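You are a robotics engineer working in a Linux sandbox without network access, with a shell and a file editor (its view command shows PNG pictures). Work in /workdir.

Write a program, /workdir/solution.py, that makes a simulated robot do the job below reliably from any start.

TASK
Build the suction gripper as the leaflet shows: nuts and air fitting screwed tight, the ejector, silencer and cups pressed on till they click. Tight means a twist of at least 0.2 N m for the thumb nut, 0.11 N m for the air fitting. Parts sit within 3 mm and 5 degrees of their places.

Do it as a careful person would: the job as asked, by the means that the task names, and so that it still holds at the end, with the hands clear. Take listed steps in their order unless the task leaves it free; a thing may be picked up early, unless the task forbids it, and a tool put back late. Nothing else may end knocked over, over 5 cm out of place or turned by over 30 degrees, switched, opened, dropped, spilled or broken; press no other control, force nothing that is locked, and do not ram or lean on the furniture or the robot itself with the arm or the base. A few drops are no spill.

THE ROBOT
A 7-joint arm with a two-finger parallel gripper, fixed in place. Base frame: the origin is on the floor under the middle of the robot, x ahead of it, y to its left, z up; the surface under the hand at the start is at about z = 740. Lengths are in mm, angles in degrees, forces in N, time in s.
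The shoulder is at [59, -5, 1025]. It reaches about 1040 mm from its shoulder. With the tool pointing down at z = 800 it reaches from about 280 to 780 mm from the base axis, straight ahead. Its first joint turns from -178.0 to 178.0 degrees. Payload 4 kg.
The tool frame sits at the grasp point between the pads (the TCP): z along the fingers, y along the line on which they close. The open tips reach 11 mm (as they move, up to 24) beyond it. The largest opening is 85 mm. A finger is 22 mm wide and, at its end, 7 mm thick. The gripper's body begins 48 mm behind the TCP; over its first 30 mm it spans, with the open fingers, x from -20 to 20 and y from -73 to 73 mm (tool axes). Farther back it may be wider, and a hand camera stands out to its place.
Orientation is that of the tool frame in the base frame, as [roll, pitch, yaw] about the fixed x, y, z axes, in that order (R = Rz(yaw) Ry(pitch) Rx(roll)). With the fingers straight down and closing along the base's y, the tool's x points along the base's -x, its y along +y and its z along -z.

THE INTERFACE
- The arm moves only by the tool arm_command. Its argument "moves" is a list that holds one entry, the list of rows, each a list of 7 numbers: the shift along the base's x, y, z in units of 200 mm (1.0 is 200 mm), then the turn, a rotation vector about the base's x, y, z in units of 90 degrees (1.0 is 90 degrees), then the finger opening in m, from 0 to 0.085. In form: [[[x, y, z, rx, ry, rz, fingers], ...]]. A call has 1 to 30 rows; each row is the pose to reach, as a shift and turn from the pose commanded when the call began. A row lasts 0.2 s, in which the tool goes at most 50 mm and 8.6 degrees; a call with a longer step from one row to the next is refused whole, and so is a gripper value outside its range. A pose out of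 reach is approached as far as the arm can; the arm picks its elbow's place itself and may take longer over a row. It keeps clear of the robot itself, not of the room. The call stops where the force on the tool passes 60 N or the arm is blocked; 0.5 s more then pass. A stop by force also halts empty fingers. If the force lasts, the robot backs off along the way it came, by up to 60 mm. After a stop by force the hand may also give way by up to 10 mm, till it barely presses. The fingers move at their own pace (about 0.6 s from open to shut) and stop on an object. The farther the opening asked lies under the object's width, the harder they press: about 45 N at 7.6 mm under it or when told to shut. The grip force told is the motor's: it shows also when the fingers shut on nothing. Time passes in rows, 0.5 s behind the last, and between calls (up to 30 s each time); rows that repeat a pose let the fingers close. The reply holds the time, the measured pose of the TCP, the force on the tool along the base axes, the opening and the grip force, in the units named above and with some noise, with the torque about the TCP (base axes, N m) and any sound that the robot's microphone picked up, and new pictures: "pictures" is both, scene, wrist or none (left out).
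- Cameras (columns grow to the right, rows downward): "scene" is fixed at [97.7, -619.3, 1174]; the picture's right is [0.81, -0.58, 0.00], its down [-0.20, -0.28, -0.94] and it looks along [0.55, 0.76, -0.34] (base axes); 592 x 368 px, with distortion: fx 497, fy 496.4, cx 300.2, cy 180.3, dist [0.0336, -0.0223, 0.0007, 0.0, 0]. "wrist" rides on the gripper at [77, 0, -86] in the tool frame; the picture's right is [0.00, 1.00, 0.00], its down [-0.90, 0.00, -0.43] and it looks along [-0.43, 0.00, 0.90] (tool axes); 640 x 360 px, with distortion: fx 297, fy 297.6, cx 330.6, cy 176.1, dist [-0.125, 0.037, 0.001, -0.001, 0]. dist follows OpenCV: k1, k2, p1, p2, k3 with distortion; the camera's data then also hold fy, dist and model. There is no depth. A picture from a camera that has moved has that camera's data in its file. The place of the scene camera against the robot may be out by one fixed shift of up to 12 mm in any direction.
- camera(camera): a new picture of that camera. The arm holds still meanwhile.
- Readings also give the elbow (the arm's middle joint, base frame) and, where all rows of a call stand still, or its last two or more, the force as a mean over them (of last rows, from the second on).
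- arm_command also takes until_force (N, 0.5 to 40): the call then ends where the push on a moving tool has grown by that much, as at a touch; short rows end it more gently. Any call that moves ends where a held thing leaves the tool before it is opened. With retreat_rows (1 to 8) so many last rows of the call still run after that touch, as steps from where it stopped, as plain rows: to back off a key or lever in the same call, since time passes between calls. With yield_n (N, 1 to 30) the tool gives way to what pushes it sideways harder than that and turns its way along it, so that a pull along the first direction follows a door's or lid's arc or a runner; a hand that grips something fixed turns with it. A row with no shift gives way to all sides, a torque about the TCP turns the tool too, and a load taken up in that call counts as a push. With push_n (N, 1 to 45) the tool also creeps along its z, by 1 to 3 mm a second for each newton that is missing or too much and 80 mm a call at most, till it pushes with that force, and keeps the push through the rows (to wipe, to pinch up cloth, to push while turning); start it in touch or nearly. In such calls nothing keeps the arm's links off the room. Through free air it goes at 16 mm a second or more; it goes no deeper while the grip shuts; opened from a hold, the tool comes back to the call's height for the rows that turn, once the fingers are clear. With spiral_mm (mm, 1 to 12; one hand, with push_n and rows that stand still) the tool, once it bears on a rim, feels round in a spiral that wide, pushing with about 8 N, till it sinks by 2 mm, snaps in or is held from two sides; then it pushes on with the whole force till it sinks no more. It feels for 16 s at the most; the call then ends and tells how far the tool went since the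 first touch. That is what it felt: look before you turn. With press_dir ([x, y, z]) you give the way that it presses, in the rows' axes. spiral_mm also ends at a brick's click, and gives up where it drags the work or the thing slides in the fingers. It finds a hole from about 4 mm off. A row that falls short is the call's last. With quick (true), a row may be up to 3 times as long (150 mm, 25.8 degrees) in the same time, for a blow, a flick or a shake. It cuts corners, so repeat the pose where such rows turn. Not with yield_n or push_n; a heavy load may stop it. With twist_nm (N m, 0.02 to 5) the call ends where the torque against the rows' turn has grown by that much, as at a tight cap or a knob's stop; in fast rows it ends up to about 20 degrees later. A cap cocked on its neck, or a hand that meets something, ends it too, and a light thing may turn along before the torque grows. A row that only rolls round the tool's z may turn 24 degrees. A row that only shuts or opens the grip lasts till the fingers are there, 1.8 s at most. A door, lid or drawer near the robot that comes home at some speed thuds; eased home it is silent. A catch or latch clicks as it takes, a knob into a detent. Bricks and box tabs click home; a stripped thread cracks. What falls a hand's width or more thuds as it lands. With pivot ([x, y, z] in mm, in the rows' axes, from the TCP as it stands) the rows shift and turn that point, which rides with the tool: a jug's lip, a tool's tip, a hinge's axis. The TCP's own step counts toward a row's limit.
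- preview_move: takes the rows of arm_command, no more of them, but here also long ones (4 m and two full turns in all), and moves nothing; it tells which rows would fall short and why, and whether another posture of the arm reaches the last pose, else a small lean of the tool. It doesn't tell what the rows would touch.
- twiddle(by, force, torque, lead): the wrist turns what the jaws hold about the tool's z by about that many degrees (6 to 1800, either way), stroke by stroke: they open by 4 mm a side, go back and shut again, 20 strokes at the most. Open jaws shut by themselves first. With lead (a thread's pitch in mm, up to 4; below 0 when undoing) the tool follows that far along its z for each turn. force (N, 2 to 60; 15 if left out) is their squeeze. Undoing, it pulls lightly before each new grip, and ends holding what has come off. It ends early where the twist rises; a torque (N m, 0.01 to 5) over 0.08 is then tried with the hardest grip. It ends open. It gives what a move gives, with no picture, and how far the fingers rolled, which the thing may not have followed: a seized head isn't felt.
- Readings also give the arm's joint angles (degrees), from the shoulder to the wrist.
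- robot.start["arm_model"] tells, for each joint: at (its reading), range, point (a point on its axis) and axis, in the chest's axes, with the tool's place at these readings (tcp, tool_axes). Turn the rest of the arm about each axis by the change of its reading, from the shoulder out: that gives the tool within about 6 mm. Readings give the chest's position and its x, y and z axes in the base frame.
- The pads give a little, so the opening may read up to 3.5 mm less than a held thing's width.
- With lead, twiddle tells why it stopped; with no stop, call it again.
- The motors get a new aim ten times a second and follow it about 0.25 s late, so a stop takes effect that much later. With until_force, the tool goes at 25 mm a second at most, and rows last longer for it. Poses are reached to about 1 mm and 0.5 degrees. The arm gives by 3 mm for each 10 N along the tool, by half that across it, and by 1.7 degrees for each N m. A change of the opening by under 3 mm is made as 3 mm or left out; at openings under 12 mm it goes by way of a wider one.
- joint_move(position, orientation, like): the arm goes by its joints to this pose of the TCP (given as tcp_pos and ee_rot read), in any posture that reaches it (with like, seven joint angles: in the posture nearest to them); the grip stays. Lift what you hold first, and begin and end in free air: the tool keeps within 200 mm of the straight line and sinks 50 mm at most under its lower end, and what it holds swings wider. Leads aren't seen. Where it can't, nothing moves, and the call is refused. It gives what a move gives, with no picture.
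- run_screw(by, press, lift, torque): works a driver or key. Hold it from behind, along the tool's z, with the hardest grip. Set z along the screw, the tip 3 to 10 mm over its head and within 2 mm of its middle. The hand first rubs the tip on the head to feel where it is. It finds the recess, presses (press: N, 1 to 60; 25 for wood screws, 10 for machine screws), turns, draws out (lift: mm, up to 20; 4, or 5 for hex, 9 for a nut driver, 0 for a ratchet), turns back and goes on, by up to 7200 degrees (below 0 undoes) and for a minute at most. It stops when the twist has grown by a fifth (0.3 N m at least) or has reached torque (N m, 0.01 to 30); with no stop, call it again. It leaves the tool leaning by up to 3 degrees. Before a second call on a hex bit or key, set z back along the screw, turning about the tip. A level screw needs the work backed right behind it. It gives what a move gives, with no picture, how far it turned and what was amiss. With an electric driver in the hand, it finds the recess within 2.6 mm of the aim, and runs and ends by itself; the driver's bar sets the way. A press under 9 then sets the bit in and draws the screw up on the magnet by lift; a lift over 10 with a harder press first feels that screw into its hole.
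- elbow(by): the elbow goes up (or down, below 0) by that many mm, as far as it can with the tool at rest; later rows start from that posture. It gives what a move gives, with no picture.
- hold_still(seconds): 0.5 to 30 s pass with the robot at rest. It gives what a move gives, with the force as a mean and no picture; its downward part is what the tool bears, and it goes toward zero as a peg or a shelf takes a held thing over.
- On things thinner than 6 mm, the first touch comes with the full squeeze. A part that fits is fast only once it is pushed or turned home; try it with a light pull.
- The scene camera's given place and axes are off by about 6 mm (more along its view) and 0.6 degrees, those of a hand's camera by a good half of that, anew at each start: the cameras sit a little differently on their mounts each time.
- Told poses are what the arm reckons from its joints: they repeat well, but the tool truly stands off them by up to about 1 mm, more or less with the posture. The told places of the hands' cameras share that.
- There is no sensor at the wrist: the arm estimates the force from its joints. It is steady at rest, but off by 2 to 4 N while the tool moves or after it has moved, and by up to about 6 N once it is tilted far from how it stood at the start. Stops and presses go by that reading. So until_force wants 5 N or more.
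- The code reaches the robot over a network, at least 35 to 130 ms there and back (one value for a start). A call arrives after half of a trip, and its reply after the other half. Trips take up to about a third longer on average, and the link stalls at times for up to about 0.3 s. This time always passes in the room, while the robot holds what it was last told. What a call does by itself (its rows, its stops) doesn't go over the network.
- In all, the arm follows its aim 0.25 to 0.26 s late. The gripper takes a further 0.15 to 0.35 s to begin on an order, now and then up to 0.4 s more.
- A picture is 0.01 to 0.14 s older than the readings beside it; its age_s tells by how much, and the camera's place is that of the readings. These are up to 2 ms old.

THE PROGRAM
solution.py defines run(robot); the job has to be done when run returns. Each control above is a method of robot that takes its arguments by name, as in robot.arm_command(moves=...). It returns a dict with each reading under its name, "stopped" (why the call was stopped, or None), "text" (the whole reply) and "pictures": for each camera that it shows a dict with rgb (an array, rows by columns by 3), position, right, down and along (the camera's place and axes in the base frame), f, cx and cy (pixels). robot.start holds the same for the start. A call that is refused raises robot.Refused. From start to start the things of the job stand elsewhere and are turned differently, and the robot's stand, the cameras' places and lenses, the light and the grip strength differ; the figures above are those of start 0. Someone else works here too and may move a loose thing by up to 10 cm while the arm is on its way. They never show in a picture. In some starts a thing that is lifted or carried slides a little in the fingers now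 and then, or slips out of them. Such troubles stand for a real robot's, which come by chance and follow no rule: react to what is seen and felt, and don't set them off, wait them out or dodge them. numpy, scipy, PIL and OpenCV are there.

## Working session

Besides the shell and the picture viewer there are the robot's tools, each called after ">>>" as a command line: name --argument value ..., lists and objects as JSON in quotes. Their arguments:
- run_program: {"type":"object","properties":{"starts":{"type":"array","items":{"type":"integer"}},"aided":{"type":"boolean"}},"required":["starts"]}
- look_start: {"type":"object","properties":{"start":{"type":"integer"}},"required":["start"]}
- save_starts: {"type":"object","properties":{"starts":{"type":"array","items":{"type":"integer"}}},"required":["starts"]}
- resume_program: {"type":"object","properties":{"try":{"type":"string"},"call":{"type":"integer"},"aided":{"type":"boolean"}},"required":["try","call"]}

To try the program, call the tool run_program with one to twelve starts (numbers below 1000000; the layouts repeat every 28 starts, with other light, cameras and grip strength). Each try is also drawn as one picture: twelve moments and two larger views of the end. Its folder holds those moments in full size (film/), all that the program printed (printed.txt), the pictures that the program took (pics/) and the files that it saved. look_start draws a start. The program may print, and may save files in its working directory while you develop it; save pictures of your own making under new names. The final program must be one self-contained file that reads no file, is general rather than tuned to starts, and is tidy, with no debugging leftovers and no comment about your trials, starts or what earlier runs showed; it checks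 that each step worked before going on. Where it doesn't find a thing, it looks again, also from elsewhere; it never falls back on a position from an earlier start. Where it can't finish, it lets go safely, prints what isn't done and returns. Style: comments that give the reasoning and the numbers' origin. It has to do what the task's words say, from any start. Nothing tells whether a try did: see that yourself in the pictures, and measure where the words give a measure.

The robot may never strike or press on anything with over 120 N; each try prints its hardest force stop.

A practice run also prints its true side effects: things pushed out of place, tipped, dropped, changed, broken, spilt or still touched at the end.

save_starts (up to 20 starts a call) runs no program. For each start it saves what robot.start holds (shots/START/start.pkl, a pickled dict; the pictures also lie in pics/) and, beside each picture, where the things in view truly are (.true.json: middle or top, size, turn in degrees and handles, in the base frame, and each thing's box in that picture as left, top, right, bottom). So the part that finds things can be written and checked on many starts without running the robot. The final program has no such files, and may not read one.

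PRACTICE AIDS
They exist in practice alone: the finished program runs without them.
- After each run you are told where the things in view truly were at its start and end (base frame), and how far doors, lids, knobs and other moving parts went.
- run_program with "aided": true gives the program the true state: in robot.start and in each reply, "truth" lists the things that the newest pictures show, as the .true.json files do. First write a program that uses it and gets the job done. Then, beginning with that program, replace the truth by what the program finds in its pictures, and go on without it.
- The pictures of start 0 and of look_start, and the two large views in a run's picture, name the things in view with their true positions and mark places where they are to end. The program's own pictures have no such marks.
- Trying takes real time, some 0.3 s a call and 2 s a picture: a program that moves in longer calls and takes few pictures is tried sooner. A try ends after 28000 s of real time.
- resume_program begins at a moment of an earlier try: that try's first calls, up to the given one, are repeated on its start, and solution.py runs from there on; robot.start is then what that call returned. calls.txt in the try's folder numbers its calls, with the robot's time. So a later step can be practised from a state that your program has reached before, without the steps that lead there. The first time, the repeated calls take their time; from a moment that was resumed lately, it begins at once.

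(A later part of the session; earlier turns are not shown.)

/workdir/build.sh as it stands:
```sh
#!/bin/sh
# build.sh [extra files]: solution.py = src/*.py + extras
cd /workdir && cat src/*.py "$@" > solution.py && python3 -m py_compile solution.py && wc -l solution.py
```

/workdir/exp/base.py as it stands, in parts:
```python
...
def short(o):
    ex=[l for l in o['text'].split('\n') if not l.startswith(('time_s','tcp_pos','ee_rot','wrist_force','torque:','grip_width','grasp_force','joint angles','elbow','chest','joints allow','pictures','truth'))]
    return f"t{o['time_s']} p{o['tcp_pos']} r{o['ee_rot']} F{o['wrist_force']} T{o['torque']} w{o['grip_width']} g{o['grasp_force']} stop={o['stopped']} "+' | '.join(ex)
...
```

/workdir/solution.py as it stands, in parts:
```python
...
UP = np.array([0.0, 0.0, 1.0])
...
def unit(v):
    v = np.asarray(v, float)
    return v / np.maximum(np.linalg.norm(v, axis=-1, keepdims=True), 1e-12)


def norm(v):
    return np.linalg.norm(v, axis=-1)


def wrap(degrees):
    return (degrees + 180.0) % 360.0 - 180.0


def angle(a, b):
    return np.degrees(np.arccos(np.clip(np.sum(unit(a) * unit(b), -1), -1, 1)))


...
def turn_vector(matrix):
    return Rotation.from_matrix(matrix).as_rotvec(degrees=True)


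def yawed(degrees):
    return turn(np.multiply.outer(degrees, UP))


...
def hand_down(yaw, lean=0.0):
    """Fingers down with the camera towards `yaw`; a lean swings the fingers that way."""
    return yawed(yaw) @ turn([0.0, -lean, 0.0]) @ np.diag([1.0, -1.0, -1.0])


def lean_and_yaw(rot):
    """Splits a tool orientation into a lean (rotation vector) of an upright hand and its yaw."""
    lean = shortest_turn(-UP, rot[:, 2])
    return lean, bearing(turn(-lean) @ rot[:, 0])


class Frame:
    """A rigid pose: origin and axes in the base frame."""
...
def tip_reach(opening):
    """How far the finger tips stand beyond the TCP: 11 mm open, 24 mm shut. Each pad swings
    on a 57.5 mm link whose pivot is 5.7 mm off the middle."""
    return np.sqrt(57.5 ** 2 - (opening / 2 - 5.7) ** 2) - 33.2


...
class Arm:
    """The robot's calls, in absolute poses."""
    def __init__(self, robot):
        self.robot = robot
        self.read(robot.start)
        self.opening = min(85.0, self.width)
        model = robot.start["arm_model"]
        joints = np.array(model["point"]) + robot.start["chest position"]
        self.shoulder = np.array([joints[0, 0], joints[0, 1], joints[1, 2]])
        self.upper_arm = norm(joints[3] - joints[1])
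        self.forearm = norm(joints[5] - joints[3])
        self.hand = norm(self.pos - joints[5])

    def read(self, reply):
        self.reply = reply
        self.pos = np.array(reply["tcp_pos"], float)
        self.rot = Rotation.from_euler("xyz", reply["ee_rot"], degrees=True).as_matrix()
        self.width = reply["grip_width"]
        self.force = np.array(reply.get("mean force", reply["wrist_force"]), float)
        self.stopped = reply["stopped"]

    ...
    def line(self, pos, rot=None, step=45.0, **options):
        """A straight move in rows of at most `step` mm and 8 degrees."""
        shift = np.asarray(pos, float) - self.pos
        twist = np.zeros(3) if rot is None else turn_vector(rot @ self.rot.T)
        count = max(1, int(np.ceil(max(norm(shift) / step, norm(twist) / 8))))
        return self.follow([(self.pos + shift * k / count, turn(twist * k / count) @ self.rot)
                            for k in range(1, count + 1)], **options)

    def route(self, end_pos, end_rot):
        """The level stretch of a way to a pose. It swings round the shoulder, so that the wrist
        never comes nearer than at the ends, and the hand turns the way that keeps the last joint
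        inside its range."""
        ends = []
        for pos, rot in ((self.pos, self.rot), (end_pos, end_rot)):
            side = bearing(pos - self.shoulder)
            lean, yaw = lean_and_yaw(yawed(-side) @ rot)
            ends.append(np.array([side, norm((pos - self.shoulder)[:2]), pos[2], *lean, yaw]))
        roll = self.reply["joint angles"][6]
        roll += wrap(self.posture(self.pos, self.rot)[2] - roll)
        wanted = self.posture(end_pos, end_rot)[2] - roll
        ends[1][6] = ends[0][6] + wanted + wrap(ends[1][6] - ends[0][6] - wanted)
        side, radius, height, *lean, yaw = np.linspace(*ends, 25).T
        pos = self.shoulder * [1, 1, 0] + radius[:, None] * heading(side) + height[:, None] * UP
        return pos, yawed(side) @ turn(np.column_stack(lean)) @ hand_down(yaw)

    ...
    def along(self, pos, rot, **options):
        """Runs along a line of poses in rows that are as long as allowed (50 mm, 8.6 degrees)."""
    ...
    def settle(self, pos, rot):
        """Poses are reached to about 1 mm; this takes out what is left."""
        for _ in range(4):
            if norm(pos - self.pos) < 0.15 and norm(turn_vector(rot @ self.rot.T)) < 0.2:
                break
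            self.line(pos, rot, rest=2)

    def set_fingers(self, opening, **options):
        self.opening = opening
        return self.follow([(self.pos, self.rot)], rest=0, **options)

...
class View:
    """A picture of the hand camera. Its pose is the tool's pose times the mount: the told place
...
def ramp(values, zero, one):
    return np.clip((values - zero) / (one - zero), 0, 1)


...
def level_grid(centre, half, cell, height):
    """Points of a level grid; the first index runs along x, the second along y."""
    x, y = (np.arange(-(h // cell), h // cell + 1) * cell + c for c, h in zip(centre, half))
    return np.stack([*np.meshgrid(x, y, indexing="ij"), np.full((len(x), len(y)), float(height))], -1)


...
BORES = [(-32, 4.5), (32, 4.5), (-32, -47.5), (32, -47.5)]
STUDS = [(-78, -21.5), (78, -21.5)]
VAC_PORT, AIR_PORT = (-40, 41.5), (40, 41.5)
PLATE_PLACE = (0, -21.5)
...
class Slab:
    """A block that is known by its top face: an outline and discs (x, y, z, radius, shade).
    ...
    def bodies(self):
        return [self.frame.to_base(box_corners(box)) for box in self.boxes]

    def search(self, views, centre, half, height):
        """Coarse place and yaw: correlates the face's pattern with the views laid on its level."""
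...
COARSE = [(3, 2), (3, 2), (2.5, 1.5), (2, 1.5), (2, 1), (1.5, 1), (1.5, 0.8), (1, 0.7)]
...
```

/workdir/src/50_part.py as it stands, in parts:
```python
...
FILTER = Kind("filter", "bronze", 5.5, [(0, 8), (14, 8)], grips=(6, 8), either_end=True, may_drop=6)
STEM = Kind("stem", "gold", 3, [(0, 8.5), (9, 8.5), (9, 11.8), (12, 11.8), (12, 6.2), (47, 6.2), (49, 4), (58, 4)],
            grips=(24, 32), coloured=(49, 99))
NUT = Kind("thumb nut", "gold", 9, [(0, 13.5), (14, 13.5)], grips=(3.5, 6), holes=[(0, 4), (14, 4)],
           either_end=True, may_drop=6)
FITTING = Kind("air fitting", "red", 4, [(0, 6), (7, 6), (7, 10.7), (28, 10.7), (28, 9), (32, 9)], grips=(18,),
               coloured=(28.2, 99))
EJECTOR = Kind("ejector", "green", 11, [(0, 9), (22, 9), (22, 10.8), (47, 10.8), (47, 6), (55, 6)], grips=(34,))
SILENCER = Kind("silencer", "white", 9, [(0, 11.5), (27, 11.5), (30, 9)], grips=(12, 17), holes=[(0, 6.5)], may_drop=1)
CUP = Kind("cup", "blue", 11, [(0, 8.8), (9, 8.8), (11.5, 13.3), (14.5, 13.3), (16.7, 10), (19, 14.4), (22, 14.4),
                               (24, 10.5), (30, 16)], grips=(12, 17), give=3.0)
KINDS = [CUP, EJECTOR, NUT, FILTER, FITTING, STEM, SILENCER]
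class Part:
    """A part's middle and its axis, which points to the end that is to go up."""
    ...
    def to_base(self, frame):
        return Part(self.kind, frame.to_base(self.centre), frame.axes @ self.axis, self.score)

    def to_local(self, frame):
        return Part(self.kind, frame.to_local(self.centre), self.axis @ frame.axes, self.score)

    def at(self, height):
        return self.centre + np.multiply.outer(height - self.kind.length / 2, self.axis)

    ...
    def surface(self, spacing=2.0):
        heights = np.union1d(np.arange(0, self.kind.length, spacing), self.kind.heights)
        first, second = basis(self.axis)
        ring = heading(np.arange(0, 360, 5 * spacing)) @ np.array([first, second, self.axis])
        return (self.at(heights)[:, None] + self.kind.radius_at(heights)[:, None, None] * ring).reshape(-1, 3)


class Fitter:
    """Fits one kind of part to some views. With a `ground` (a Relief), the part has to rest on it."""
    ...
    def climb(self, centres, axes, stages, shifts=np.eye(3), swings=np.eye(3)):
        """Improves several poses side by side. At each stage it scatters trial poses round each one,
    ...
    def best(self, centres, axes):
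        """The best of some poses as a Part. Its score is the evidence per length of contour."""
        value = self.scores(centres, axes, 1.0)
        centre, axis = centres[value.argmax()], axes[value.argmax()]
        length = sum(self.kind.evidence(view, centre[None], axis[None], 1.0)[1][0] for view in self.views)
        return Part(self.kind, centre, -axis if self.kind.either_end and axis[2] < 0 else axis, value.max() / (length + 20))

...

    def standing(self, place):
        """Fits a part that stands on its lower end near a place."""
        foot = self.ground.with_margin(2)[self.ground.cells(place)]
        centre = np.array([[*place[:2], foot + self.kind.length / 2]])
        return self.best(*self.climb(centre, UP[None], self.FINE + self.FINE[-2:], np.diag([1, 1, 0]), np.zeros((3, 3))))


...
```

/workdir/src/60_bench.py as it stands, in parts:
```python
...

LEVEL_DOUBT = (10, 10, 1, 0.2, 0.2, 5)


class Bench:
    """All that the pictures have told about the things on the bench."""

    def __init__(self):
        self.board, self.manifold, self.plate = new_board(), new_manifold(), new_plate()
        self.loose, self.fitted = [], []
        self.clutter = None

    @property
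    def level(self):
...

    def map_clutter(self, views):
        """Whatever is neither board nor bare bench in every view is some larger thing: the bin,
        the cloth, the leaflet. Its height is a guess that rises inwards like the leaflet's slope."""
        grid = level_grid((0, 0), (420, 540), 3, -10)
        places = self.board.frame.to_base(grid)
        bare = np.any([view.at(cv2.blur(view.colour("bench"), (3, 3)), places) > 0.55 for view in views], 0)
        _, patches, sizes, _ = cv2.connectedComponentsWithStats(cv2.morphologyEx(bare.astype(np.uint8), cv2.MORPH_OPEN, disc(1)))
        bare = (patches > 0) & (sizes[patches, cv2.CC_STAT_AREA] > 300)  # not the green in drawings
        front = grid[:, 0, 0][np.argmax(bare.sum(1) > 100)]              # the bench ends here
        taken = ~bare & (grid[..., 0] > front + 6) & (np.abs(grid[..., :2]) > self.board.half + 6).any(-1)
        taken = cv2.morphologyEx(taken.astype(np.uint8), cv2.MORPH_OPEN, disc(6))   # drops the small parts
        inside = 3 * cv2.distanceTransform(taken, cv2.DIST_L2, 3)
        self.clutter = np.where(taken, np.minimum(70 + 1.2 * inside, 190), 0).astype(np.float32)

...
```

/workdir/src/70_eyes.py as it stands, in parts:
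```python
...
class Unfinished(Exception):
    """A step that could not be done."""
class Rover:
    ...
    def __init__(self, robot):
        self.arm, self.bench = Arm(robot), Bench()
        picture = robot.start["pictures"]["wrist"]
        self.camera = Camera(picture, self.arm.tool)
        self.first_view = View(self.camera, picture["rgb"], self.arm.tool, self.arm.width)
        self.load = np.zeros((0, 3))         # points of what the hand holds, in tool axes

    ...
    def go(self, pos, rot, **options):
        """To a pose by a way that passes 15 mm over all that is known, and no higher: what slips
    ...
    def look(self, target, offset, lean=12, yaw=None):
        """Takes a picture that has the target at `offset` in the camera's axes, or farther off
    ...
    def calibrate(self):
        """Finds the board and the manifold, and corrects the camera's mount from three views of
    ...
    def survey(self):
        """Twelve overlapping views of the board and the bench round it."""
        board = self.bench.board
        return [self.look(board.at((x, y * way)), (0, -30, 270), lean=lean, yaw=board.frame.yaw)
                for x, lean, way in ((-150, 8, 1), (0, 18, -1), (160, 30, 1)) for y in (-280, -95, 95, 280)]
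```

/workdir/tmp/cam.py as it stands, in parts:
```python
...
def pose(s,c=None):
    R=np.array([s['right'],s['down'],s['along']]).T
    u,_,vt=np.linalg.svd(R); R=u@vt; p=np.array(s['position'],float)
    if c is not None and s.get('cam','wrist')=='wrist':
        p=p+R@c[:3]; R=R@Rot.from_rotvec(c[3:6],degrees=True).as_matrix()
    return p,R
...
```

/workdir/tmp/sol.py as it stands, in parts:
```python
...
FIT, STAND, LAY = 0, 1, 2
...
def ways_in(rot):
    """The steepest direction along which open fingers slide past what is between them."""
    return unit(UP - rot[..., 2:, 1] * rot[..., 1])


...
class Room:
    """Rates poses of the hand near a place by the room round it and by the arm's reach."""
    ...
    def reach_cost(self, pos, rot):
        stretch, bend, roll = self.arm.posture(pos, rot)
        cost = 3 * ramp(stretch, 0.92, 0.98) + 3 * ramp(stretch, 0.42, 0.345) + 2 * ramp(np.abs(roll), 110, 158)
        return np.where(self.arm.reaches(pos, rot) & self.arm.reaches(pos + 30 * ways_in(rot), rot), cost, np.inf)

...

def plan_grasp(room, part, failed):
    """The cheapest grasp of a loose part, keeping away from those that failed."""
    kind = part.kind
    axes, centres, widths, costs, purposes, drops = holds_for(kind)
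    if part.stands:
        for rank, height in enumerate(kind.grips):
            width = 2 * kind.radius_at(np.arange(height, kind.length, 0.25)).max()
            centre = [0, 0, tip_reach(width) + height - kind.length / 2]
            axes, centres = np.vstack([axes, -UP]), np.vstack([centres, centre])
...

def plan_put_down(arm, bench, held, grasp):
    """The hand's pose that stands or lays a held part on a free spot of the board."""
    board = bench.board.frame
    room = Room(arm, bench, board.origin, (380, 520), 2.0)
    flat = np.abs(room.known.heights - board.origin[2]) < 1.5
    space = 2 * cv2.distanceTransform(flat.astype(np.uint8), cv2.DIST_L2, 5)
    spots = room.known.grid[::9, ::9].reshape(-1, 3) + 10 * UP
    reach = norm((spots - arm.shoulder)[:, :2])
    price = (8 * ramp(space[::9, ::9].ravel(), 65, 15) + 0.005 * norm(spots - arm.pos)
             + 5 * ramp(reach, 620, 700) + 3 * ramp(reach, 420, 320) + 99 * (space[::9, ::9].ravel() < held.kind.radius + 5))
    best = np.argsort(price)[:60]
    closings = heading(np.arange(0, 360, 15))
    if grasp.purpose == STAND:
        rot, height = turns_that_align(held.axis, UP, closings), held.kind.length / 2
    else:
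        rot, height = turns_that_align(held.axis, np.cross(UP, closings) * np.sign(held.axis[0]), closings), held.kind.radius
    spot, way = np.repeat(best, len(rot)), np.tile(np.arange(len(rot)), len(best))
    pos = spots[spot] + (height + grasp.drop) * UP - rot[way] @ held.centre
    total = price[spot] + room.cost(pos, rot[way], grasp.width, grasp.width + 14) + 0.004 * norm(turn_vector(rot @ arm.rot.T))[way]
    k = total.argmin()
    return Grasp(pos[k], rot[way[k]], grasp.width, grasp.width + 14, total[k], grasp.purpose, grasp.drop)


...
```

```bash
cd /workdir; cat > src/80_fetch.py <<'E'


# ---------------------------------------------------------------- getting a part into the hand

class Mishap(Exception):
    """Something that calls for a new look and a new try."""


class Fetcher(Rover):
    """Finds parts, stands them up where needed, and takes them upright."""

    def inspect(self, place, distance=170):
        """Three views of a place, which replace what was known of the parts round it."""
        views = [self.look(place, np.array(way) * distance) for way in ((-0.38, -0.24, 1), (0, 0.09, 1), (0.38, -0.24, 1))]
        self.bench.find_parts(views, place, 0.42 * distance)
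        return views

    def choose(self, kind, failed):
        """The part of a kind that is easiest to take, as far as is known."""
        bench = self.bench
        for attempt in range(3):
            parts = [part for part in bench.loose if part.kind is kind]
            if parts:
                grasps = [plan_grasp(Room(self.arm, bench, part.centre, leave_out=part), part, failed) for part in parts]
                costs = [(grasp.cost if grasp else 99) + 30 * ramp(part.score, 0.27, 0.2) for part, grasp in zip(parts, grasps)]
                return parts[int(np.argmin(costs))]
            bench.find_parts(self.survey(), bench.board.frame.origin, 600)
        raise Unfinished(f"no {kind.name} was found")

    def fetch(self, kind):
        """Ends with a part upright in the hand, and returns it in tool axes."""
        bench, failed = self.bench, []
        place = None
        for _ in range(14):
            if place is None:
                place = self.choose(kind, failed).centre
            self.inspect(place)
            near = [part for part in bench.loose if part.kind is kind and norm(part.centre - place) < 45]
            if not near:
                self.inspect(place, 330)
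                place = None
                continue
            part = min(near, key=lambda part: norm(part.centre - place))
            grasp = plan_grasp(Room(self.arm, bench, part.centre, leave_out=part), part, failed)
            place = part.centre
            if grasp is None:
                raise Unfinished(f"no room to take the {kind.name}")
            try:
                held = self.take(part, grasp, failed)
                if grasp.purpose == FIT:
                    return held
                place = self.put_down(held, grasp)
            except Mishap:
                place = self.back_off()
        raise Unfinished(f"the {kind.name} could not be taken")

    def back_off(self):
        """Opens a little and rises. Returns the place on the bench under the hand."""
        arm = self.arm
        place = np.array([*arm.pos[:2], self.bench.level + 20])
        self.load = np.zeros((0, 3))
        arm.set_fingers(max(arm.opening, arm.width + 8))
        arm.line(arm.pos + 30 * ways_in(arm.rot), step=15)
        return place

    def take(self, part, grasp, failed):
        arm, way = self.arm, ways_in(grasp.rot)
        arm.opening = grasp.opening
        self.go(grasp.pos + 25 * way, grasp.rot, rest=3, picture=True)
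        seen = Fitter(part.kind, [self.view()]).slid(part, np.diag([1, 1, 0]))
        if seen.score < 0.15 or norm(seen.centre - part.centre) > 4:
            raise Mishap("the part has been moved")
        pos = grasp.pos + (seen.centre - part.centre if part.stands else 0)
        failed.append(grasp)
        self.approach(pos, grasp.rot, way)
        if norm(arm.pos - pos) > 2.5:
            raise Mishap("the hand met something")
        self.bench.loose.remove(part)
        tool = arm.tool
        arm.set_fingers(0)
        if not -3.5 - part.kind.give < arm.width - grasp.width < 2:
            raise Mishap("the fingers hold something else")
        failed.pop()
        held = (seen if part.stands else part).to_local(tool)
        held.centre[1] = 0
        held.axis = unit(held.axis * [1, 0, 1])
        self.load, self.held_width = held.surface(4), arm.width
        arm.line(arm.pos + 12 * UP, step=6)
        self.check_grip()
        return held

    def approach(self, pos, rot, way):
        """The last stretch to a pose. It ends at a touch."""
        arm = self.arm
        if arm.line(pos + 5 * way, rot, step=4, rest=2, until_force=9):
            arm.line(pos, rot, step=1.7, rest=2, until_force=8)

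    def check_grip(self):
        if abs(self.arm.width - self.held_width) > 2.5 or "left the tool" in (self.arm.stopped or ""):
            raise Mishap("the part has slipped out")

    def carry(self, pos, rot, **options):
        self.go(pos, rot, **options)
        self.check_grip()

    def put_down(self, held, grasp):
        """Stands or lays the held part on a free spot. Returns where it is."""
        arm = self.arm
        goal = plan_put_down(arm, self.bench, held, grasp)
        self.carry(goal.pos + 8 * UP, goal.rot, rest=2)
        arm.line(goal.pos - (0 if grasp.drop else 3) * UP, goal.rot, step=1.5, rest=2, until_force=6)
        self.check_grip()
        part = held.to_base(arm.tool)
        self.load = np.zeros((0, 3))
        arm.set_fingers(goal.opening)
        arm.line(arm.pos + 30 * UP, step=15)
        self.bench.loose.append(part)
        return part.centre
E
cat > src/90_build.py <<'E'


# ---------------------------------------------------------------- building the gripper

# Where to try next when a part bears on the rim of its seat, in the tool's x and y. The pads
# centre a part along y, so most of the doubt is along x.
TAPS = [(0, 0), (0.8, 0), (-0.8, 0), (0, 0.8), (0, -0.8), (1.6, 0), (-1.6, 0), (0.9, 0.9), (-0.9, -0.9), (0.9, -0.9),
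        (-0.9, 0.9), (2.4, 0), (-2.4, 0)]


class Builder(Fetcher):

    def take_stock(self):
        arm, bench = self.arm, self.bench
        self.calibrate()
        arm.opening = 0.0
        top = bench.manifold.at(PLATE_PLACE, tip_reach(0))
        arm.line(top + 8 * UP, rest=3)
        arm.line(top - 8 * UP, step=1.2, rest=0, until_force=6)
        bench.manifold.frame = Frame([*bench.manifold.frame.origin[:2], arm.pos[2] - tip_reach(0)], yawed(bench.manifold.frame.yaw))
        arm.line(arm.pos + 90 * UP)
        views = self.survey()
        bench.manifold.fit(self.calibration + views, (3, 3, 0.01, 0.05, 0.05, 1), (3, 2, 1.2), mount_doubt=(3, 3, 3, 0.6, 0.6, 0.6))
        bench.board.frame.origin[2] = bench.manifold.frame.origin[2] - 38
        bench.board.fit(views, (5, 5, 0.01, 0.01, 0.01, 2), (5, 3, 2))
        bench.plate.search(views, bench.board.frame.origin, (300, 440), bench.level + 24)
        bench.plate.fit(views, (10, 10, 10, 20, 20, 5), (14, 10, 7, 5, 3, 2, 1.2))
        bench.map_clutter(views + self.calibration[:2])
        bench.find_parts(views, bench.board.frame.origin, 600)

    def find_manifold(self, view, covers=()):
        bench = self.bench
        covers = [*covers, *(part.surface(4) for part in bench.fitted), *bench.plate.bodies()]
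        share = bench.manifold.fit([view], (3, 3, 0.01, 0.01, 0.01, 3), covers=covers)
        bench.follow_manifold()
        return share

    def hover(self, held, place, mouth, home):
        """Carries the held part over its seat. Returns the pose at which it would touch the mouth."""
        arm, bench = self.arm, self.bench
        rot = hand_down(np.arange(0, 360, 15.0))
        pos = bench.manifold.at(place, home) - rot @ held.at(0)
        cost = Room(arm, bench, pos[0]).cost(pos, rot, arm.width, arm.width + 10) + 0.004 * norm(turn_vector(rot @ arm.rot.T))
        rot = rot[cost.argmin()]
        self.carry(bench.manifold.at(place, mouth + 6) - rot @ held.at(0), rot, rest=3, picture=True)
        view = self.view()
        self.find_manifold(view, [arm.tool.to_base(self.load)])
        seen = Fitter(held.kind, [view]).slid(held.to_base(arm.tool), np.array([rot[:, 0], 0 * UP, 0 * UP])).to_local(arm.tool)
        return bench.manifold.at(place, mouth) - rot @ held.at(0), rot

    def enter(self, pos, rot, depth):
        """Lowers the held part `depth` mm into a close-fitting seat, feeling for it."""
        arm = self.arm
        for tap in TAPS:
            aim = pos + rot @ [*tap, 0]
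            arm.settle(aim + 2.5 * UP, rot)
            arm.line(aim - depth * UP, rot, step=1.2, rest=2, until_force=6)
            self.check_grip()
            if arm.pos[2] < pos[2] - 2.5:
                return
            arm.line(arm.pos + 2.5 * UP)
        raise Mishap("the part does not go in")

    def let_go(self, kind, place, home):
        arm = self.arm
        self.load = np.zeros((0, 3))
        arm.set_fingers(arm.width + 10)
        self.bench.mount(Part(kind, [*place, home + kind.length / 2], UP))
        arm.line(arm.pos + 45 * UP, step=15, rest=2, picture=True)

    def fit_filter(self, place):
        held = self.fetch(FILTER)
        self.enter(*self.hover(held, place, 0, -4), 4.5)
        self.let_go(FILTER, place, -24)

    def fit_stem(self, place):
        held = self.fetch(STEM)
        self.enter(*self.hover(held, place, 0, -10), 13)
        self.let_go(STEM, place, -10)

    def fit_plate(self):
        arm, bench, plate = self.arm, self.bench, self.bench.plate
        views = [self.look(plate.frame.origin, np.array(way) * 200) for way in ((-0.38, -0.24, 1), (0.38, -0.24, 1))]
        plate.fit(views, (5, 5, 5, 10, 10, 5), (7, 5, 3, 2, 1.2))
        rot = plate.frame.axes @ hand_down(np.array([0.0, 180.0]))
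        pos = plate.at((0, 0), 4 + tip_reach(12))
        rot = rot[Room(arm, bench, pos, leave_out=plate).cost(np.array([pos, pos]), rot, 12, 26).argmin()]
        arm.opening = 26.0
        self.go(pos + 25 * UP, rot, rest=3, picture=True)
        plate.fit([self.view()], (3, 3, 0.1, 0.1, 0.1, 2))
        self.approach(plate.at((0, 0), 4 + tip_reach(12)), rot, -rot[:, 2])
        arm.set_fingers(0)
        self.held_width = arm.width
        held = Frame(arm.tool.to_local(plate.frame.origin), arm.rot.T @ plate.frame.axes)
        self.load = arm.tool.to_local(plate.frame.to_base(np.vstack([level_grid((0, 0), plate.half, 4, z).reshape(-1, 3) for z in (0, -6)])))
        plate.frame = Frame([0, 0, 0], np.eye(3))
        arm.line(arm.pos + 15 * UP, step=6)
        rot = bench.manifold.frame.axes @ hand_down(np.array([0.0, 180.0]))
        pos = bench.manifold.at(PLATE_PLACE, 49 + 6 + 6) - rot @ held.origin
        k = Room(arm, bench, pos[0]).reach_cost(pos, rot).argmin()
        self.carry(pos[k], rot[k], rest=3, picture=True)
        view = self.view()
        plate.frame = Frame(arm.tool.to_base(held.origin), arm.rot @ held.axes)
        plate.fit([view], (3, 3, 0.3, 1, 1, 2))
        self.find_manifold(view)
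        held = Frame(arm.tool.to_local(plate.frame.origin), arm.rot.T @ plate.frame.axes)
        rot = yawed(wrap(2 * (bench.manifold.frame.yaw - plate.frame.yaw)) / 2) @ rot[k]
        pos = bench.manifold.at(PLATE_PLACE, 9) - rot @ held.origin
        arm.settle(pos + 49 * UP, rot)
        arm.line(pos - 3 * UP, rot, step=2.5, rest=2, until_force=7)
        self.load = np.zeros((0, 3))
        arm.set_fingers(24)
        bench.clamped = True
        bench.follow_manifold()
        arm.line(arm.pos + 60 * UP, step=15, rest=2, picture=True)

    def screw(self, kind, place, mouth, home, lead, torque):
        arm = self.arm
        held = self.fetch(kind)
        pos, rot = self.hover(held, place, mouth, home)
        arm.settle(pos + 2.5 * UP, rot)
        arm.line(pos - 6 * UP, rot, step=1.2, rest=2, until_force=6)
        for _ in range(4):
            arm.call("twiddle", by=1800, torque=torque, lead=lead)
            if arm.stopped:
                break
        self.load = np.zeros((0, 3))
        arm.opening = arm.width
        self.bench.mount(Part(kind, [*place, home + kind.length / 2], UP))
        arm.line(arm.pos + 45 * UP, step=15, rest=2, picture=True)

    def press(self, kind, place, mouth, home):
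        arm = self.arm
        held = self.fetch(kind)
        pos, rot = self.hover(held, place, mouth, home)
        self.enter(pos, rot, mouth - home)
        arm.line(pos + (home - mouth - 14) * UP, rot, step=1.5, rest=2, until_force=35)
        self.let_go(kind, place, home)

    def steps(self):
        return [(self.take_stock,),
                *((self.fit_filter, place) for place in BORES),
                *((self.fit_stem, place) for place in BORES),
                (self.fit_plate,),
                *((self.screw, NUT, place, 19, 9, 1.25, 0.3) for place in STUDS),
                (self.screw, FITTING, AIR_PORT, 0, -7, 1.0, 0.17),
                (self.press, EJECTOR, VAC_PORT, 0, -22),
                (self.press, SILENCER, VAC_PORT, 33, 25),
                *((self.press, CUP, place, 48, 40) for place in BORES)]
E
python3 - <<'E'
def sub(path,a,b,cnt=1):
    s=open(path).read(); assert a in s,(path,a); open(path,'w').write(s.replace(a,b,cnt))
p='/workdir/src/60_bench.py'
sub(p,"LEVEL_DOUBT = (10, 10, 1, 0.2, 0.2, 5)\n\n\n","")
sub(p,"        self.loose, self.fitted = [], []\n","        self.loose, self.fitted = [], []\n        self.mounted, self.clamped = [], False      # the fitted parts in the manifold's axes; the plate is on\n")
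sub(p,"    def map_clutter(","""    def mount(self, part):
        self.mounted.append(part)
        self.follow_manifold()

    def follow_manifold(self):
        \"\"\"The manifold is loose, and what is fitted to it goes along.\"\"\"
        self.fitted = [part.to_base(self.manifold.frame) for part in self.mounted]
        if self.clamped:
            self.plate.frame = Frame(self.manifold.at(PLATE_PLACE, 9), self.manifold.frame.axes)

    def map_clutter(""")
p='/workdir/src/50_part.py'
sub(p,"    def standing(self, place):","""    def slid(self, part, shifts):
        \"\"\"Fits a known part anew, letting it shift along the given directions only.\"\"\"
        return self.best(*self.climb(part.centre[None], part.axis[None], self.COARSE[-4:] + self.FINE, shifts, np.zeros((3, 3))))

    def standing(self, place):""")
p='/workdir/src/70_eyes.py'
sub(p,"        self.first_view = View(self.camera, picture[\"rgb\"], self.arm.tool, self.arm.width)\n","")
E
cat > exp/dev.py <<'E'


# ================================================================ development wrapper
import pickle, time, os, traceback, functools
np.set_printoptions(suppress=True, precision=1, linewidth=200, legacy='1.25')
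DEV = dict(resume=None, first=0, last=99, skip=())
#CONFIG


def dump_state(b):
    be = b.bench
    P = lambda p: (p.kind.name, p.centre, p.axis, p.score)
    F = lambda f: None if f is None else (f.origin, f.axes)
    return dict(mount=F(b.camera.mount), neutral=b.camera.neutral, board=F(be.board.frame), manifold=F(be.manifold.frame), plate=F(be.plate.frame),
                loose=[P(p) for p in be.loose], mounted=[P(p) for p in be.mounted], clamped=be.clamped, clutter=be.clutter,
                lens=(b.camera.focal, b.camera.middle, b.camera.dist), geo=(b.arm.shoulder, b.arm.upper_arm, b.arm.forearm, b.arm.hand),
                extra={k: getattr(b, k) for k in getattr(b, 'KEEP', ()) if hasattr(b, k)})


def load_state(b, s):
    be = b.bench
    P = lambda t: Part([k for k in KINDS if k.name == t[0]][0], *t[1:])
    b.camera.mount, b.camera.neutral = Frame(*s['mount']), s['neutral']
    be.board.frame, be.manifold.frame, be.plate.frame = Frame(*s['board']), Frame(*s['manifold']), Frame(*s['plate'])
    be.loose, be.mounted, be.clamped, be.clutter = [P(t) for t in s['loose']], [P(t) for t in s['mounted']], s['clamped'], s['clutter']
    be.follow_manifold()
    for k, v in s['extra'].items():
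        setattr(b, k, v)


def brief(x):
    if isinstance(x, Part): return f"<{x.kind.name} {x.centre} ax{np.round(x.axis*100).astype(int)} s{x.score:.2f}>"
    if isinstance(x, Grasp): return f"<G{x.purpose} {x.pos} lean{angle(x.rot[:,2],-UP):.0f} yaw{lean_and_yaw(x.rot)[1]:.0f} w{x.width:.0f}/{x.opening:.0f} c{x.cost:.1f} d{x.drop:.1f}>"
    if isinstance(x, Kind): return x.name
    if isinstance(x, np.ndarray): return str(x) if x.ndim == 1 and x.size < 8 else '.'
    if isinstance(x, (float, np.floating)): return f"{x:.2f}"
    if isinstance(x, (tuple, list)) and len(x) < 5: return '(' + ','.join(brief(y) for y in x) + ')'
    if isinstance(x, (int, str, bool, np.bool_)) or x is None: return str(x)
    return '.'


def run(robot):
    out = open('log.txt', 'w', buffering=1); log = []; t0 = time.time(); n = [0]; depth = [0]; events = []
    def say(*a): print(' ' * depth[0] + ' '.join(map(str, a)), file=out)
    state = None
    if DEV['resume']:
        n[0], state = pickle.loads(DEV['resume'])
        if 'wrist' not in robot.start.get('pictures', {}) or 'arm_model' not in robot.start:
            say('start keys', list(robot.start))
    plain = Arm.call
    def call(self, control, **a):
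        n[0] += 1
        r = plain(self, control, **a)
        log.append((n[0], control, a, {k: v for k, v in r.items() if k != 'pictures'}, bool(r.get('pictures'))))
        known = ('time_s', 'tcp_pos', 'ee_rot', 'wrist_force', 'mean force', 'torque', 'grip_width', 'grasp_force', 'joint angles', 'elbow', 'chest', 'joints allow', 'truth', 'pictures', 'text', 'stopped')
        more = {k: v for k, v in r.items() if not k.startswith(known)}
        say(f"#{n[0]} t{r['time_s']}", control[:5], len(a['moves'][0]) if 'moves' in a else '', {k: v for k, v in a.items() if k not in ('moves', 'pictures')} or '',
            self.pos, 'F', self.force, f"w{self.width} g{r['grasp_force']}", 'PIC' if r.get('pictures') else '', more or '', (r['stopped'] or '')[:150])
        return r
    Arm.call = call
    def trace(owner, name, args=True):
        f = owner[name] if isinstance(owner, dict) else getattr(owner, name)
        @functools.wraps(f)
        def g(*a, **k):
            if args: say('>', name, *[brief(x) for x in a if brief(x) != '.'])
            depth[0] += 1
            try:
                r = f(*a, **k)
            except (Mishap, Unfinished) as e:
                if not getattr(e, 'told', 0): say('!!', name, repr(e)); events.append(f"#{n[0]} {e}"); e.told = 1
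                raise
            finally:
                depth[0] -= 1
            if brief(r) not in ('None', '.'): say('<', name, brief(r))
            return r
        owner.__setitem__(name, g) if isinstance(owner, dict) else setattr(owner, name, g)
    for name in TRACED: 
        if hasattr(Builder, name): trace(Builder, name)
    for name in ('plan_grasp', 'plan_put_down'): trace(globals(), name, False)
    trace(Fitter, 'slid', False)
    fit = Slab.fit
    def slab_fit(self, views, *a, **k):
        r = fit(self, views, *a, **k); say('slab', self.half, len(views), self.frame.origin, f"yaw{self.frame.yaw:.2f} tilt{angle(self.frame.axes[:,2],UP):.1f} share{r:.2f}"); return r
    Slab.fit = slab_fit
    find = Bench.find_parts
    def find_parts(self, views, centre, radius, *a, **k):
        t = time.time(); old = list(self.loose); find(self, views, centre, radius, *a, **k)
        say(f"found {time.time()-t:.0f}s", *[brief(p) for p in self.loose if p not in old], '| gone', *[p.kind.name for p in old if p not in self.loose])
    Bench.find_parts = find_parts
    b = Builder(robot); done = -1
    if state: load_state(b, state)
    try:
        for k, (step, *a) in enumerate(b.steps()):
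            if k < DEV['first'] or k > DEV['last'] or k in DEV['skip']: continue
            say('=== STEP', k, step.__name__, *map(brief, a))
            b.do(step, *a) if hasattr(b, 'do') else step(*a)
            done = k
            pickle.dump((n[0], dump_state(b)), open(f'state_{k + 1}.pkl', 'wb'))
        if hasattr(b, 'finish'): b.finish()
    except Exception as e:
        say(traceback.format_exc()); print('FAILED', repr(e)[:200])
    finally:
        pickle.dump(log, open('log.pkl', 'wb'))
        print(f"step {done} calls {n[0]} sim {b.arm.reply['time_s']} real {time.time()-t0:.0f}", '; '.join(events)[:500])


TRACED = ['inspect', 'choose', 'fetch', 'take', 'put_down', 'hover', 'enter', 'let_go', 'back_off', 'survey']
E
cat > dev.sh <<'E'
#!/bin/sh
# dev.sh [first last [run]]: builds solution.py with the wrapper; with run, resumes at step `first` of runs/<run>
cd /workdir && python3 - "$@" <<'P'
import sys,glob,pickle,zlib,base64
a=sys.argv[1:]; cfg=''
if a: cfg=f"DEV.update(first={a[0]}, last={a[1]})\n"
if len(a)>2:
    raw=open(glob.glob(f'runs/{a[2]}*/state_{a[0]}.pkl')[0],'rb').read()
    cfg+=f"import zlib,base64\nDEV['resume']=zlib.decompress(base64.b64decode('{base64.b64encode(zlib.compress(raw)).decode()}'))\n"
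    print('resume at call',pickle.loads(raw)[0])
open('solution.py','w').write(''.join(open(f).read() for f in sorted(glob.glob('src/*.py')))+open('exp/dev.py').read().replace('#CONFIG',cfg))
P
python3 -m py_compile solution.py
E
chmod +x dev.sh; ./dev.sh
```

```text
(no output)
```

>>> run_program --starts '[0,14]' --aided true

```text
start 0: the program ran to its end; ended at 1322 s after 415 calls; force stops 0; side effects: sg silencer is still touched; picture: runs/010_start0/film.png
truly, at the start (base frame, mm): gripper manifold middle [654.0, 30.0, 778.0], turned -90.0 degrees; bronze filter middle [431.0, 300.0, 747.0], turned 100.0 degrees; cup stem middle [651.0, -94.0, 779.0], turned 66.0 degrees; bronze filter middle [693.0, 228.0, 757.0], turned 151.0 degrees; cup stem middle [531.0, -93.0, 779.0], turned -131.0 degrees; bronze filter middle [431.0, 108.0, 747.0], turned -111.0 degrees; cup stem middle [455.0, 255.0, 779.0], turned 21.0 degrees; bronze filter middle [432.0, 149.0, 747.0], turned 57.0 degrees; cup stem middle [577.0, 354.0, 769.0], turned 102.0 degrees; clamp plate middle [493.0, 30.0, 770.0], turned -90.0 degrees; thumb nut middle [705.0, 350.0, 749.0], turned -33.0 degrees; thumb nut middle [477.0, 329.0, 757.0], turned -59.0 degrees; air fitting middle [766.0, -36.0, 761.0], turned -131.0 degrees; ejector cartridge middle [595.0, -126.0, 761.0], turned 65.0 degrees; silencer middle [558.0, -180.0, 765.0], turned -90.0 degrees; suction cup middle [460.0, -181.0, 765.0], turned 164.0 degrees
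truly, at the end (base frame, mm): gripper manifold middle [654.0, 30.0, 778.0], turned -90.0 degrees; cup stem middle [607.0, 63.0, 807.0], turned 81.0 degrees; cup stem middle [607.0, -1.0, 807.0], turned -116.0 degrees; cup stem middle [659.0, 62.0, 807.0], turned 21.0 degrees; cup stem middle [659.0, -2.0, 807.0], turned 102.0 degrees; clamp plate middle [633.0, 31.0, 804.0], turned 90.0 degrees; thumb nut middle [633.0, 108.0, 805.0], turned -19.0 degrees; thumb nut middle [633.0, -48.0, 805.0], turned -79.0 degrees; air fitting middle [696.0, -10.0, 796.0], turned 164.0 degrees; ejector cartridge middle [695.0, 70.0, 802.0], turned 171.0 degrees; silencer middle [693.0, 71.0, 839.0], turned -26.0 degrees; suction cup middle [460.0, -181.0, 765.0], turned 164.0 degrees; suction cup middle [570.0, -266.0, 765.0], turned 31.0 degrees; suction cup middle [665.0, -250.0, 765.0], turned 127.0 degrees; suction cup middle [732.0, -236.0, 765.0], turned -96.0 degrees; suction gripper kit board middle [608.0, 30.0, 749.0], turned -90.0 degrees
FAILED Mishap('the part does not go in')
step 13 calls 415 sim 1322.3 real 2133 #181 the part has been moved; #320 the fingers hold something else; #415 the part does not go in

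start 14: the program ran to its end; ended at 1500 s after 440 calls; force stops 0; side effects: none; picture: runs/010_start14/film.png
truly, at the start (base frame, mm): gripper manifold middle [604.0, 180.0, 778.0], turned -90.0 degrees; bronze filter middle [590.0, 452.0, 757.0], turned -23.0 degrees; cup stem middle [522.0, 304.0, 779.0], turned -158.0 degrees; bronze filter middle [689.0, 405.0, 757.0], turned -170.0 degrees; cup stem middle [477.0, 554.0, 749.0], turned -165.0 degrees; bronze filter middle [525.0, 449.0, 757.0], turned -60.0 degrees; cup stem middle [563.0, 396.0, 779.0], turned -11.0 degrees; bronze filter middle [398.0, 374.0, 757.0], turned 32.0 degrees; cup stem middle [531.0, 549.0, 749.0], turned 175.0 degrees; clamp plate middle [420.0, 200.0, 770.0], turned 85.0 degrees; thumb nut middle [698.0, 270.0, 757.0], turned -38.0 degrees; thumb nut middle [653.0, 451.0, 757.0], turned -165.0 degrees; air fitting middle [432.0, -20.0, 761.0], turned 4.0 degrees; ejector cartridge middle [449.0, 52.0, 761.0], turned 11.0 degrees; silencer middle [838.0, -69.0, 752.0], turned 169.0 degrees; suction cup middle [719.0, 223.0, 765.0], turned 91.0 degrees
truly, at the end (base frame, mm): gripper manifold middle [603.0, 180.0, 778.0], turned -90.0 degrees; cup stem middle [608.0, 148.0, 807.0], turned -158.0 degrees; cup stem middle [557.0, 213.0, 807.0], turned 17.0 degrees; cup stem middle [609.0, 212.0, 807.0], turned -11.0 degrees; cup stem middle [556.0, 149.0, 807.0], turned 125.0 degrees; clamp plate middle [583.0, 181.0, 804.0], turned -91.0 degrees; thumb nut middle [583.0, 258.0, 805.0], turned 145.0 degrees; thumb nut middle [582.0, 102.0, 805.0], turned 174.0 degrees; air fitting middle [645.0, 140.0, 796.0], turned 141.0 degrees; ejector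 cartridge middle [646.0, 220.0, 800.0], turned 12.0 degrees; silencer middle [520.0, 20.0, 762.0], turned 166.0 degrees; suction cup middle [719.0, 223.0, 765.0], turned 91.0 degrees; suction cup middle [500.0, 148.0, 765.0], turned -168.0 degrees; suction cup middle [597.0, -79.0, 765.0], turned 84.0 degrees; suction cup middle [434.0, -80.0, 765.0], turned -66.0 degrees; suction gripper kit board middle [558.0, 180.0, 749.0], turned -90.0 degrees
FAILED Unfinished('the silencer could not be taken')
step 13 calls 440 sim 1500.0 real 2054 #290 the part has been moved; #366 the part has been moved; #372 the part has been moved; #378 the part has been moved; #384 the part has been moved; #390 the part has been moved; #396 the part has been moved; #402 the part has been moved; #408 the part has been moved; #414 the part has been moved; #420 the part has been moved; #426 the part has been moved; #432 the part has been moved; #438 the part has been moved; #440 the silencer could not be taken
```

```bash
cd /workdir; L=runs/010_start0/log.txt; awk '/=== STEP 1 /,/=== STEP 2 /' $L | cut -c1-210; echo ...; grep -E "^ *(< slid|slab|=== |> enter)" $L | cut -c1-110 | sed -n 12,60p
```

```text
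=== STEP 1 fit_filter (-32,4.50)
> fetch filter
 > choose filter ()
  < plan_grasp <G0 [692.  227.7 780.3] lean0 yaw-90 w16/29 c0.0 d0.0>
  < plan_grasp <G1 [431.  149.3 768.8] lean20 yaw-0 w16/29 c14.9 d0.0>
  < plan_grasp <G0 [430.5 108.3 770.2] lean0 yaw-0 w16/29 c7.0 d0.0>
  < plan_grasp <G0 [430.4 299.9 770.2] lean0 yaw-0 w16/23 c9.0 d0.0>
 < choose <filter [692.  227.7 757. ] ax[  0   0 100] s0.35>
 > inspect [692.  227.7 757. ]
  #22 t82.7 arm_c 7  [661.2 148.9 833.9] F [ 0.3 -0.4 -0.5] w85.2 g0.0 PIC  
  #23 t84.5 arm_c 5  [691.6 228.  818.3] F [-0.3 -0.4  0.9] w85.2 g0.0 PIC  
  #24 t86.3 arm_c 5  [618.3 271.1 832.9] F [-0.3 -0.8 -0.3] w85.2 g0.2 PIC  
  found 1s <filter [692.2 228.4 757. ] ax[  0   0 100] s0.46> | gone filter
 < inspect (.,.,.)
 < plan_grasp <G0 [692.2 228.4 780.3] lean0 yaw-90 w16/29 c0.0 d0.0>
 > take <filter [692.2 228.4 757. ] ax[  0   0 100] s0.46> <G0 [692.2 228.4 780.3] lean0 yaw-90 w16/29 c0.0 d0.0> ()
  #25 t92.2 arm_c 17  [692.6 228.2 805.3] F [-0.5 -0.3  0.7] w29.2 g0.2 PIC  
  < slid <filter [692.4 228.8 757. ] ax[  0   0 100] s0.44>
  #26 t94.5 arm_c 8 {'until_force': 9} [691.9 228.9 785.6] F [0.3 0.5 1.2] w29.2 g0.2   
  #27 t96.3 arm_c 6 {'until_force': 8} [692.9 228.1 780.1] F [-0.1  0.6 -0.4] w29.2 g0.0   
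  #28 t97.5 arm_c 1  [692.9 228.2 780.3] F [-0.1  0.5 -0.5] w15.6 g44.7   
  #29 t98.7 arm_c 3  [693.2 228.7 791.7] F [-0.9  0.3 -1.7] w15.6 g44.7   
 < take <filter [-0.5  0.  23.1] ax[  -1    0 -100] s0.44>
< fetch <filter [-0.5  0.  23.1] ax[  -1    0 -100] s0.44>
> hover <filter [-0.5  0.  23.1] ax[  -1    0 -100] s0.44> (-32,4.50) 0 -4
 #30 t101.4 arm_c 8  [657.6  61.8 824.8] F [-0.2  0.8  0.1] w15.6 g44.7 PIC  
 slab [95.  63.1] 1 [653.4  30.7 788. ] yaw-89.95 tilt0.0 share0.74
 < slid <filter [657.6  61.2 801.7] ax[  0   1 100] s0.28>
< hover ([657.9  62.3 818.1],.)
> enter [657.9  62.3 818.1] 4.50
 #31 t102.7 arm_c 3  [657.8  62.9 820.7] F [-0.4  0.7  1. ] w15.6 g44.4   
 #32 t103.9 arm_c 3  [657.8  62.8 820.6] F [-0.5  0.5  0.8] w15.6 g44.7   
 #33 t105.1 arm_c 3  [658.1  61.3 820.3] F [-1.   1.4  0.8] w15.6 g44.9   
 #34 t106.3 arm_c 3  [657.7  62.8 820.3] F [-0.9  0.7  1. ] w15.6 g44.5   
 #35 t108.5 arm_c 8 {'until_force': 6} [657.7  62.5 813.8] F [0.3 0.3 2.2] w15.6 g44.3   
> let_go filter (-32,4.50) -24
 #36 t109.8 arm_c 1  [657.7  62.5 813.9] F [-0.2  0.   2.5] w26.0 g0.0   
 #37 t111.4 arm_c 5  [657.8  62.2 858.6] F [ 0.6 -0.9 -0.9] w26.0 g0.2 PIC  
=== STEP 2 fit_filter (32,4.50)
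...
 slab [95.  63.1] 1 [653.4  30.7 788. ] yaw-89.95 tilt0.0 share0.74
 < slid <filter [657.6  61.2 801.7] ax[  0   1 100] s0.28>
> enter [657.9  62.3 818.1] 4.50
=== STEP 2 fit_filter (32,4.50)
  < slid <filter [430.4 108.3 747. ] ax[  0   0 100] s0.44>
 slab [95.  63.1] 1 [653.6  30.7 788. ] yaw-90.00 tilt0.0 share0.55
 < slid <filter [658.3  -1.5 801.3] ax[  1   0 100] s0.20>
> enter [658.7  -1.3 818. ] 4.50
=== STEP 3 fit_filter (-32,-47.50)
  < slid <filter [430.4 300.2 747. ] ax[  0   0 100] s0.44>
 slab [95.  63.1] 1 [653.6  30.5 788. ] yaw-89.89 tilt0.0 share0.81
 < slid <filter [606.7  62.5 800.4] ax[ -1   0 100] s0.22>
> enter [605.6  62.4 818.5] 4.50
=== STEP 4 fit_filter (32,-47.50)
  < slid <filter [432.2 149.1 747. ] ax[  0   0 100] s0.36>
  < slid <filter [532.  267.2 757. ] ax[  0   0 100] s0.40>
 slab [95.  63.1] 1 [653.4  30.5 788. ] yaw-89.89 tilt0.0 share0.73
 < slid <filter [606.2  -3.2 801. ] ax[  0   0 100] s0.28>
> enter [605.8  -1.  818.3] 4.50
=== STEP 5 fit_stem (-32,4.50)
  < slid <stem [453.6 255.7 779. ] ax[  0   0 100] s0.59>
 slab [95.  63.1] 1 [653.2  30.5 788. ] yaw-89.85 tilt0.0 share0.81
 < slid <stem [657.5  61.8 823.5] ax[  0   0 100] s0.48>
> enter [657.7  62.5 836.3] 13
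=== STEP 6 fit_stem (32,4.50)
  < slid <stem [576.  354.9 769. ] ax[  0   0 100] s0.59>
 slab [95.  63.1] 1 [653.4  30.6 788. ] yaw-89.83 tilt0.0 share0.79
 < slid <stem [657.7  -1.4 823.5] ax[  0   0 100] s0.51>
> enter [658.   -1.5 837.1] 13
=== STEP 7 fit_stem (-32,-47.50)
  < slid <stem [650.5 -92.6 779. ] ax[  0   0 100] s0.63>
 slab [95.  63.1] 1 [653.2  30.6 788. ] yaw-89.81 tilt0.0 share0.62
 < slid <stem [605.8  62.7 822.9] ax[  0   0 100] s0.51>
> enter [605.6  62.9 836.9] 13
=== STEP 8 fit_stem (32,-47.50)
  < slid <stem [530.2 -91.9 779. ] ax[  0   0 100] s0.54>
 slab [95.  63.1] 1 [653.4  30.7 788. ] yaw-89.96 tilt0.0 share0.66
 < slid <stem [606.   -1.8 823. ] ax[  0   0 100] s0.49>
> enter [606.   -1.2 837. ] 13
=== STEP 9 fit_plate
slab [92 38] 2 [492.3  30.6 763.8] yaw90.12 tilt0.1 share0.95
slab [92 38] 1 [492.3  30.5 763.8] yaw90.03 tilt0.1 share0.87
slab [92 38] 1 [631.1  30.4 849.4] yaw-89.86 tilt0.6 share0.79
slab [95.  63.1] 1 [653.1  30.6 788. ] yaw-90.00 tilt0.0 share0.72
=== STEP 10 screw thumb nut (-78,-21.50) 19 9 1.25 0.30
  < slid <thumb nut [705.4 354.9 747. ] ax[  0   0 100] s0.04>
  < slid <thumb nut [702.9 352.  747. ] ax[  0   0 100] s0.32>
  < slid <thumb nut [606.6 263.5 757. ] ax[  0   0 100] s0.44>
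 slab [95.  63.1] 1 [653.2  30.5 788. ] yaw-90.03 tilt0.0 share0.61
```

```bash
cd /workdir; L=runs/010_start0/log.txt; awk '/=== STEP 9 /,/=== STEP 11 /' $L | grep -v "found\|PIC  $" | cut -c1-330 | tail -42
```

```text
 < back_off [702.8 348.9 760. ]
 > inspect [702.8 348.9 760. ]
 < inspect (.,.,.)
 < plan_grasp <G1 [703.4 349.6 765. ] lean50 yaw90 w27/40 c26.3 d0.5>
 > take <thumb nut [703.4 352.4 747. ] ax[  0   0 100] s0.35> <G1 [703.4 349.6 765. ] lean50 yaw90 w27/40 c26.3 d0.5> ()
  < slid <thumb nut [702.9 352.  747. ] ax[  0   0 100] s0.32>
  #188 t449.4 arm_c 7 {'until_force': 9} [702.4 349.5 769.9] F [-0.1  0.6  1.1] w40.4 g0.1   
  #189 t451.0 arm_c 5 {'until_force': 8} [703.4 348.7 765.5] F [-0.6  0.6  1.7] w40.4 g0.0   
  #190 t452.2 arm_c 1  [703.2 348.8 765.5] F [-0.5  0.5  1.1] w26.8 g45.2   
  #191 t453.4 arm_c 3  [703.4 349.1 777.8] F [-0.2  0.5 -1.7] w26.8 g45.0   
 < take <thumb nut [-12.1   0.   14.4] ax[ 77   0 -64] s0.32>
 > put_down <thumb nut [-12.1   0.   14.4] ax[ 77   0 -64] s0.32> <G1 [703.4 349.6 765. ] lean50 yaw90 w27/40 c26.3 d0.5>
  < plan_put_down <G1 [607. 264. 776.] lean50 yaw120 w27/41 c1.6 d0.5>
  #192 t456.3 arm_c 9  [606.7 263.5 784.3] F [-0.1 -0.4 -1. ] w26.8 g44.8   
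  #193 t458.5 arm_c 8 {'until_force': 6} [606.8 263.9 775.3] F [-0.2 -0.5  1.1] w26.8 g44.9   
  #194 t459.7 arm_c 1  [606.8 263.9 775.4] F [-0.1 -0.4  0.9] w40.8 g0.1   
  #195 t461.0 arm_c 3  [607.  264.5 805.8] F [-0.6  0.5 -1.5] w40.8 g0.1   
 < put_down [605.2 266.6 756.8]
 > inspect [605.2 266.6 756.8]
 < inspect (.,.,.)
 < plan_grasp <G0 [606.5 263.2 777.3] lean0 yaw-75 w27/40 c0.0 d0.0>
 > take <thumb nut [606.5 263.2 757. ] ax[  0   0 100] s0.40> <G0 [606.5 263.2 777.3] lean0 yaw-75 w27/40 c0.0 d0.0> ()
  < slid <thumb nut [606.6 263.5 757. ] ax[  0   0 100] s0.44>
  #200 t476.0 arm_c 7 {'until_force': 9} [605.8 263.4 782.7] F [-0.2  0.7  1.9] w40.0 g0.0   
  #201 t477.8 arm_c 6 {'until_force': 8} [606.8 263.6 777.1] F [-0.4  1.   2.3] w40.0 g0.1   
  #202 t479.1 arm_c 1  [606.7 263.6 777.1] F [-0.3  1.2  2.2] w28.0 g44.7   
  #203 t480.3 arm_c 3  [606.3 263.3 789.3] F [ 0.8 -0.2 -1.3] w28.0 g44.2   
 < take <thumb nut [ 0.   0.  20.1] ax[   0    0 -100] s0.44>
< fetch <thumb nut [ 0.   0.  20.1] ax[   0    0 -100] s0.44>
> hover <thumb nut [ 0.   0.  20.1] ax[   0    0 -100] s0.44> (-78,-21.50) 19 9
 slab [95.  63.1] 1 [653.2  30.5 788. ] yaw-90.03 tilt0.0 share0.61
 < slid <thumb nut [632.  109.2 819.8] ax[  0   0 100] s0.46>
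< hover ([631.8 108.5 834.1],.)
#205 t484.3 arm_c 3  [632.1 107.6 836.4] F [1.1 0.8 1.1] w28.0 g45.2   
#206 t485.5 arm_c 3  [631.9 109.1 836.3] F [ 1.  -0.1  0.7] w28.0 g44.4   
#207 t486.7 arm_c 3  [631.3 108.2 837. ] F [ 0.9 -0.1  0.2] w28.0 g45.6   
#208 t487.9 arm_c 3  [631.9 109.1 837.2] F [ 0.4 -0.2  0.1] w28.0 g45.0   
#209 t490.2 arm_c 10 {'until_force': 6} [631.9 109.3 832.6] F [0.8 0.8 2.5] w28.0 g45.2   stopped in row 8: the force on the tool changed by as much as was asked; the commanded pose now lies on the row's line, as far along as the tool got
#210 t551.1 twidd  {'by': 1800, 'torque': 0.3, 'lead': 1.25} [632.6 108.5 828.3] F [-0.6 -0.4 -0. ] w41.6 g0.0  {'fingers rolled': 820.0, 'strokes': 6} 
#211 t623.3 twidd  {'by': 1800, 'torque': 0.3, 'lead': 1.25} [632.3 108.8 824.3] F [-0.4  1.1  0. ] w41.6 g0.1  {'fingers rolled': 900.0, 'strokes': 6} 
#212 t674.7 twidd  {'by': 1800, 'torque': 0.3, 'lead': 1.25} [632.7 108.7 821.8] F [-0.   1.1  0.4] w41.6 g0.1  {'fingers rolled': 450.0, 'strokes': 5} the twist at the wrist rose to the torque asked for
=== STEP 11 screw thumb nut (78,-21.50) 19 9 1.25 0.30
```

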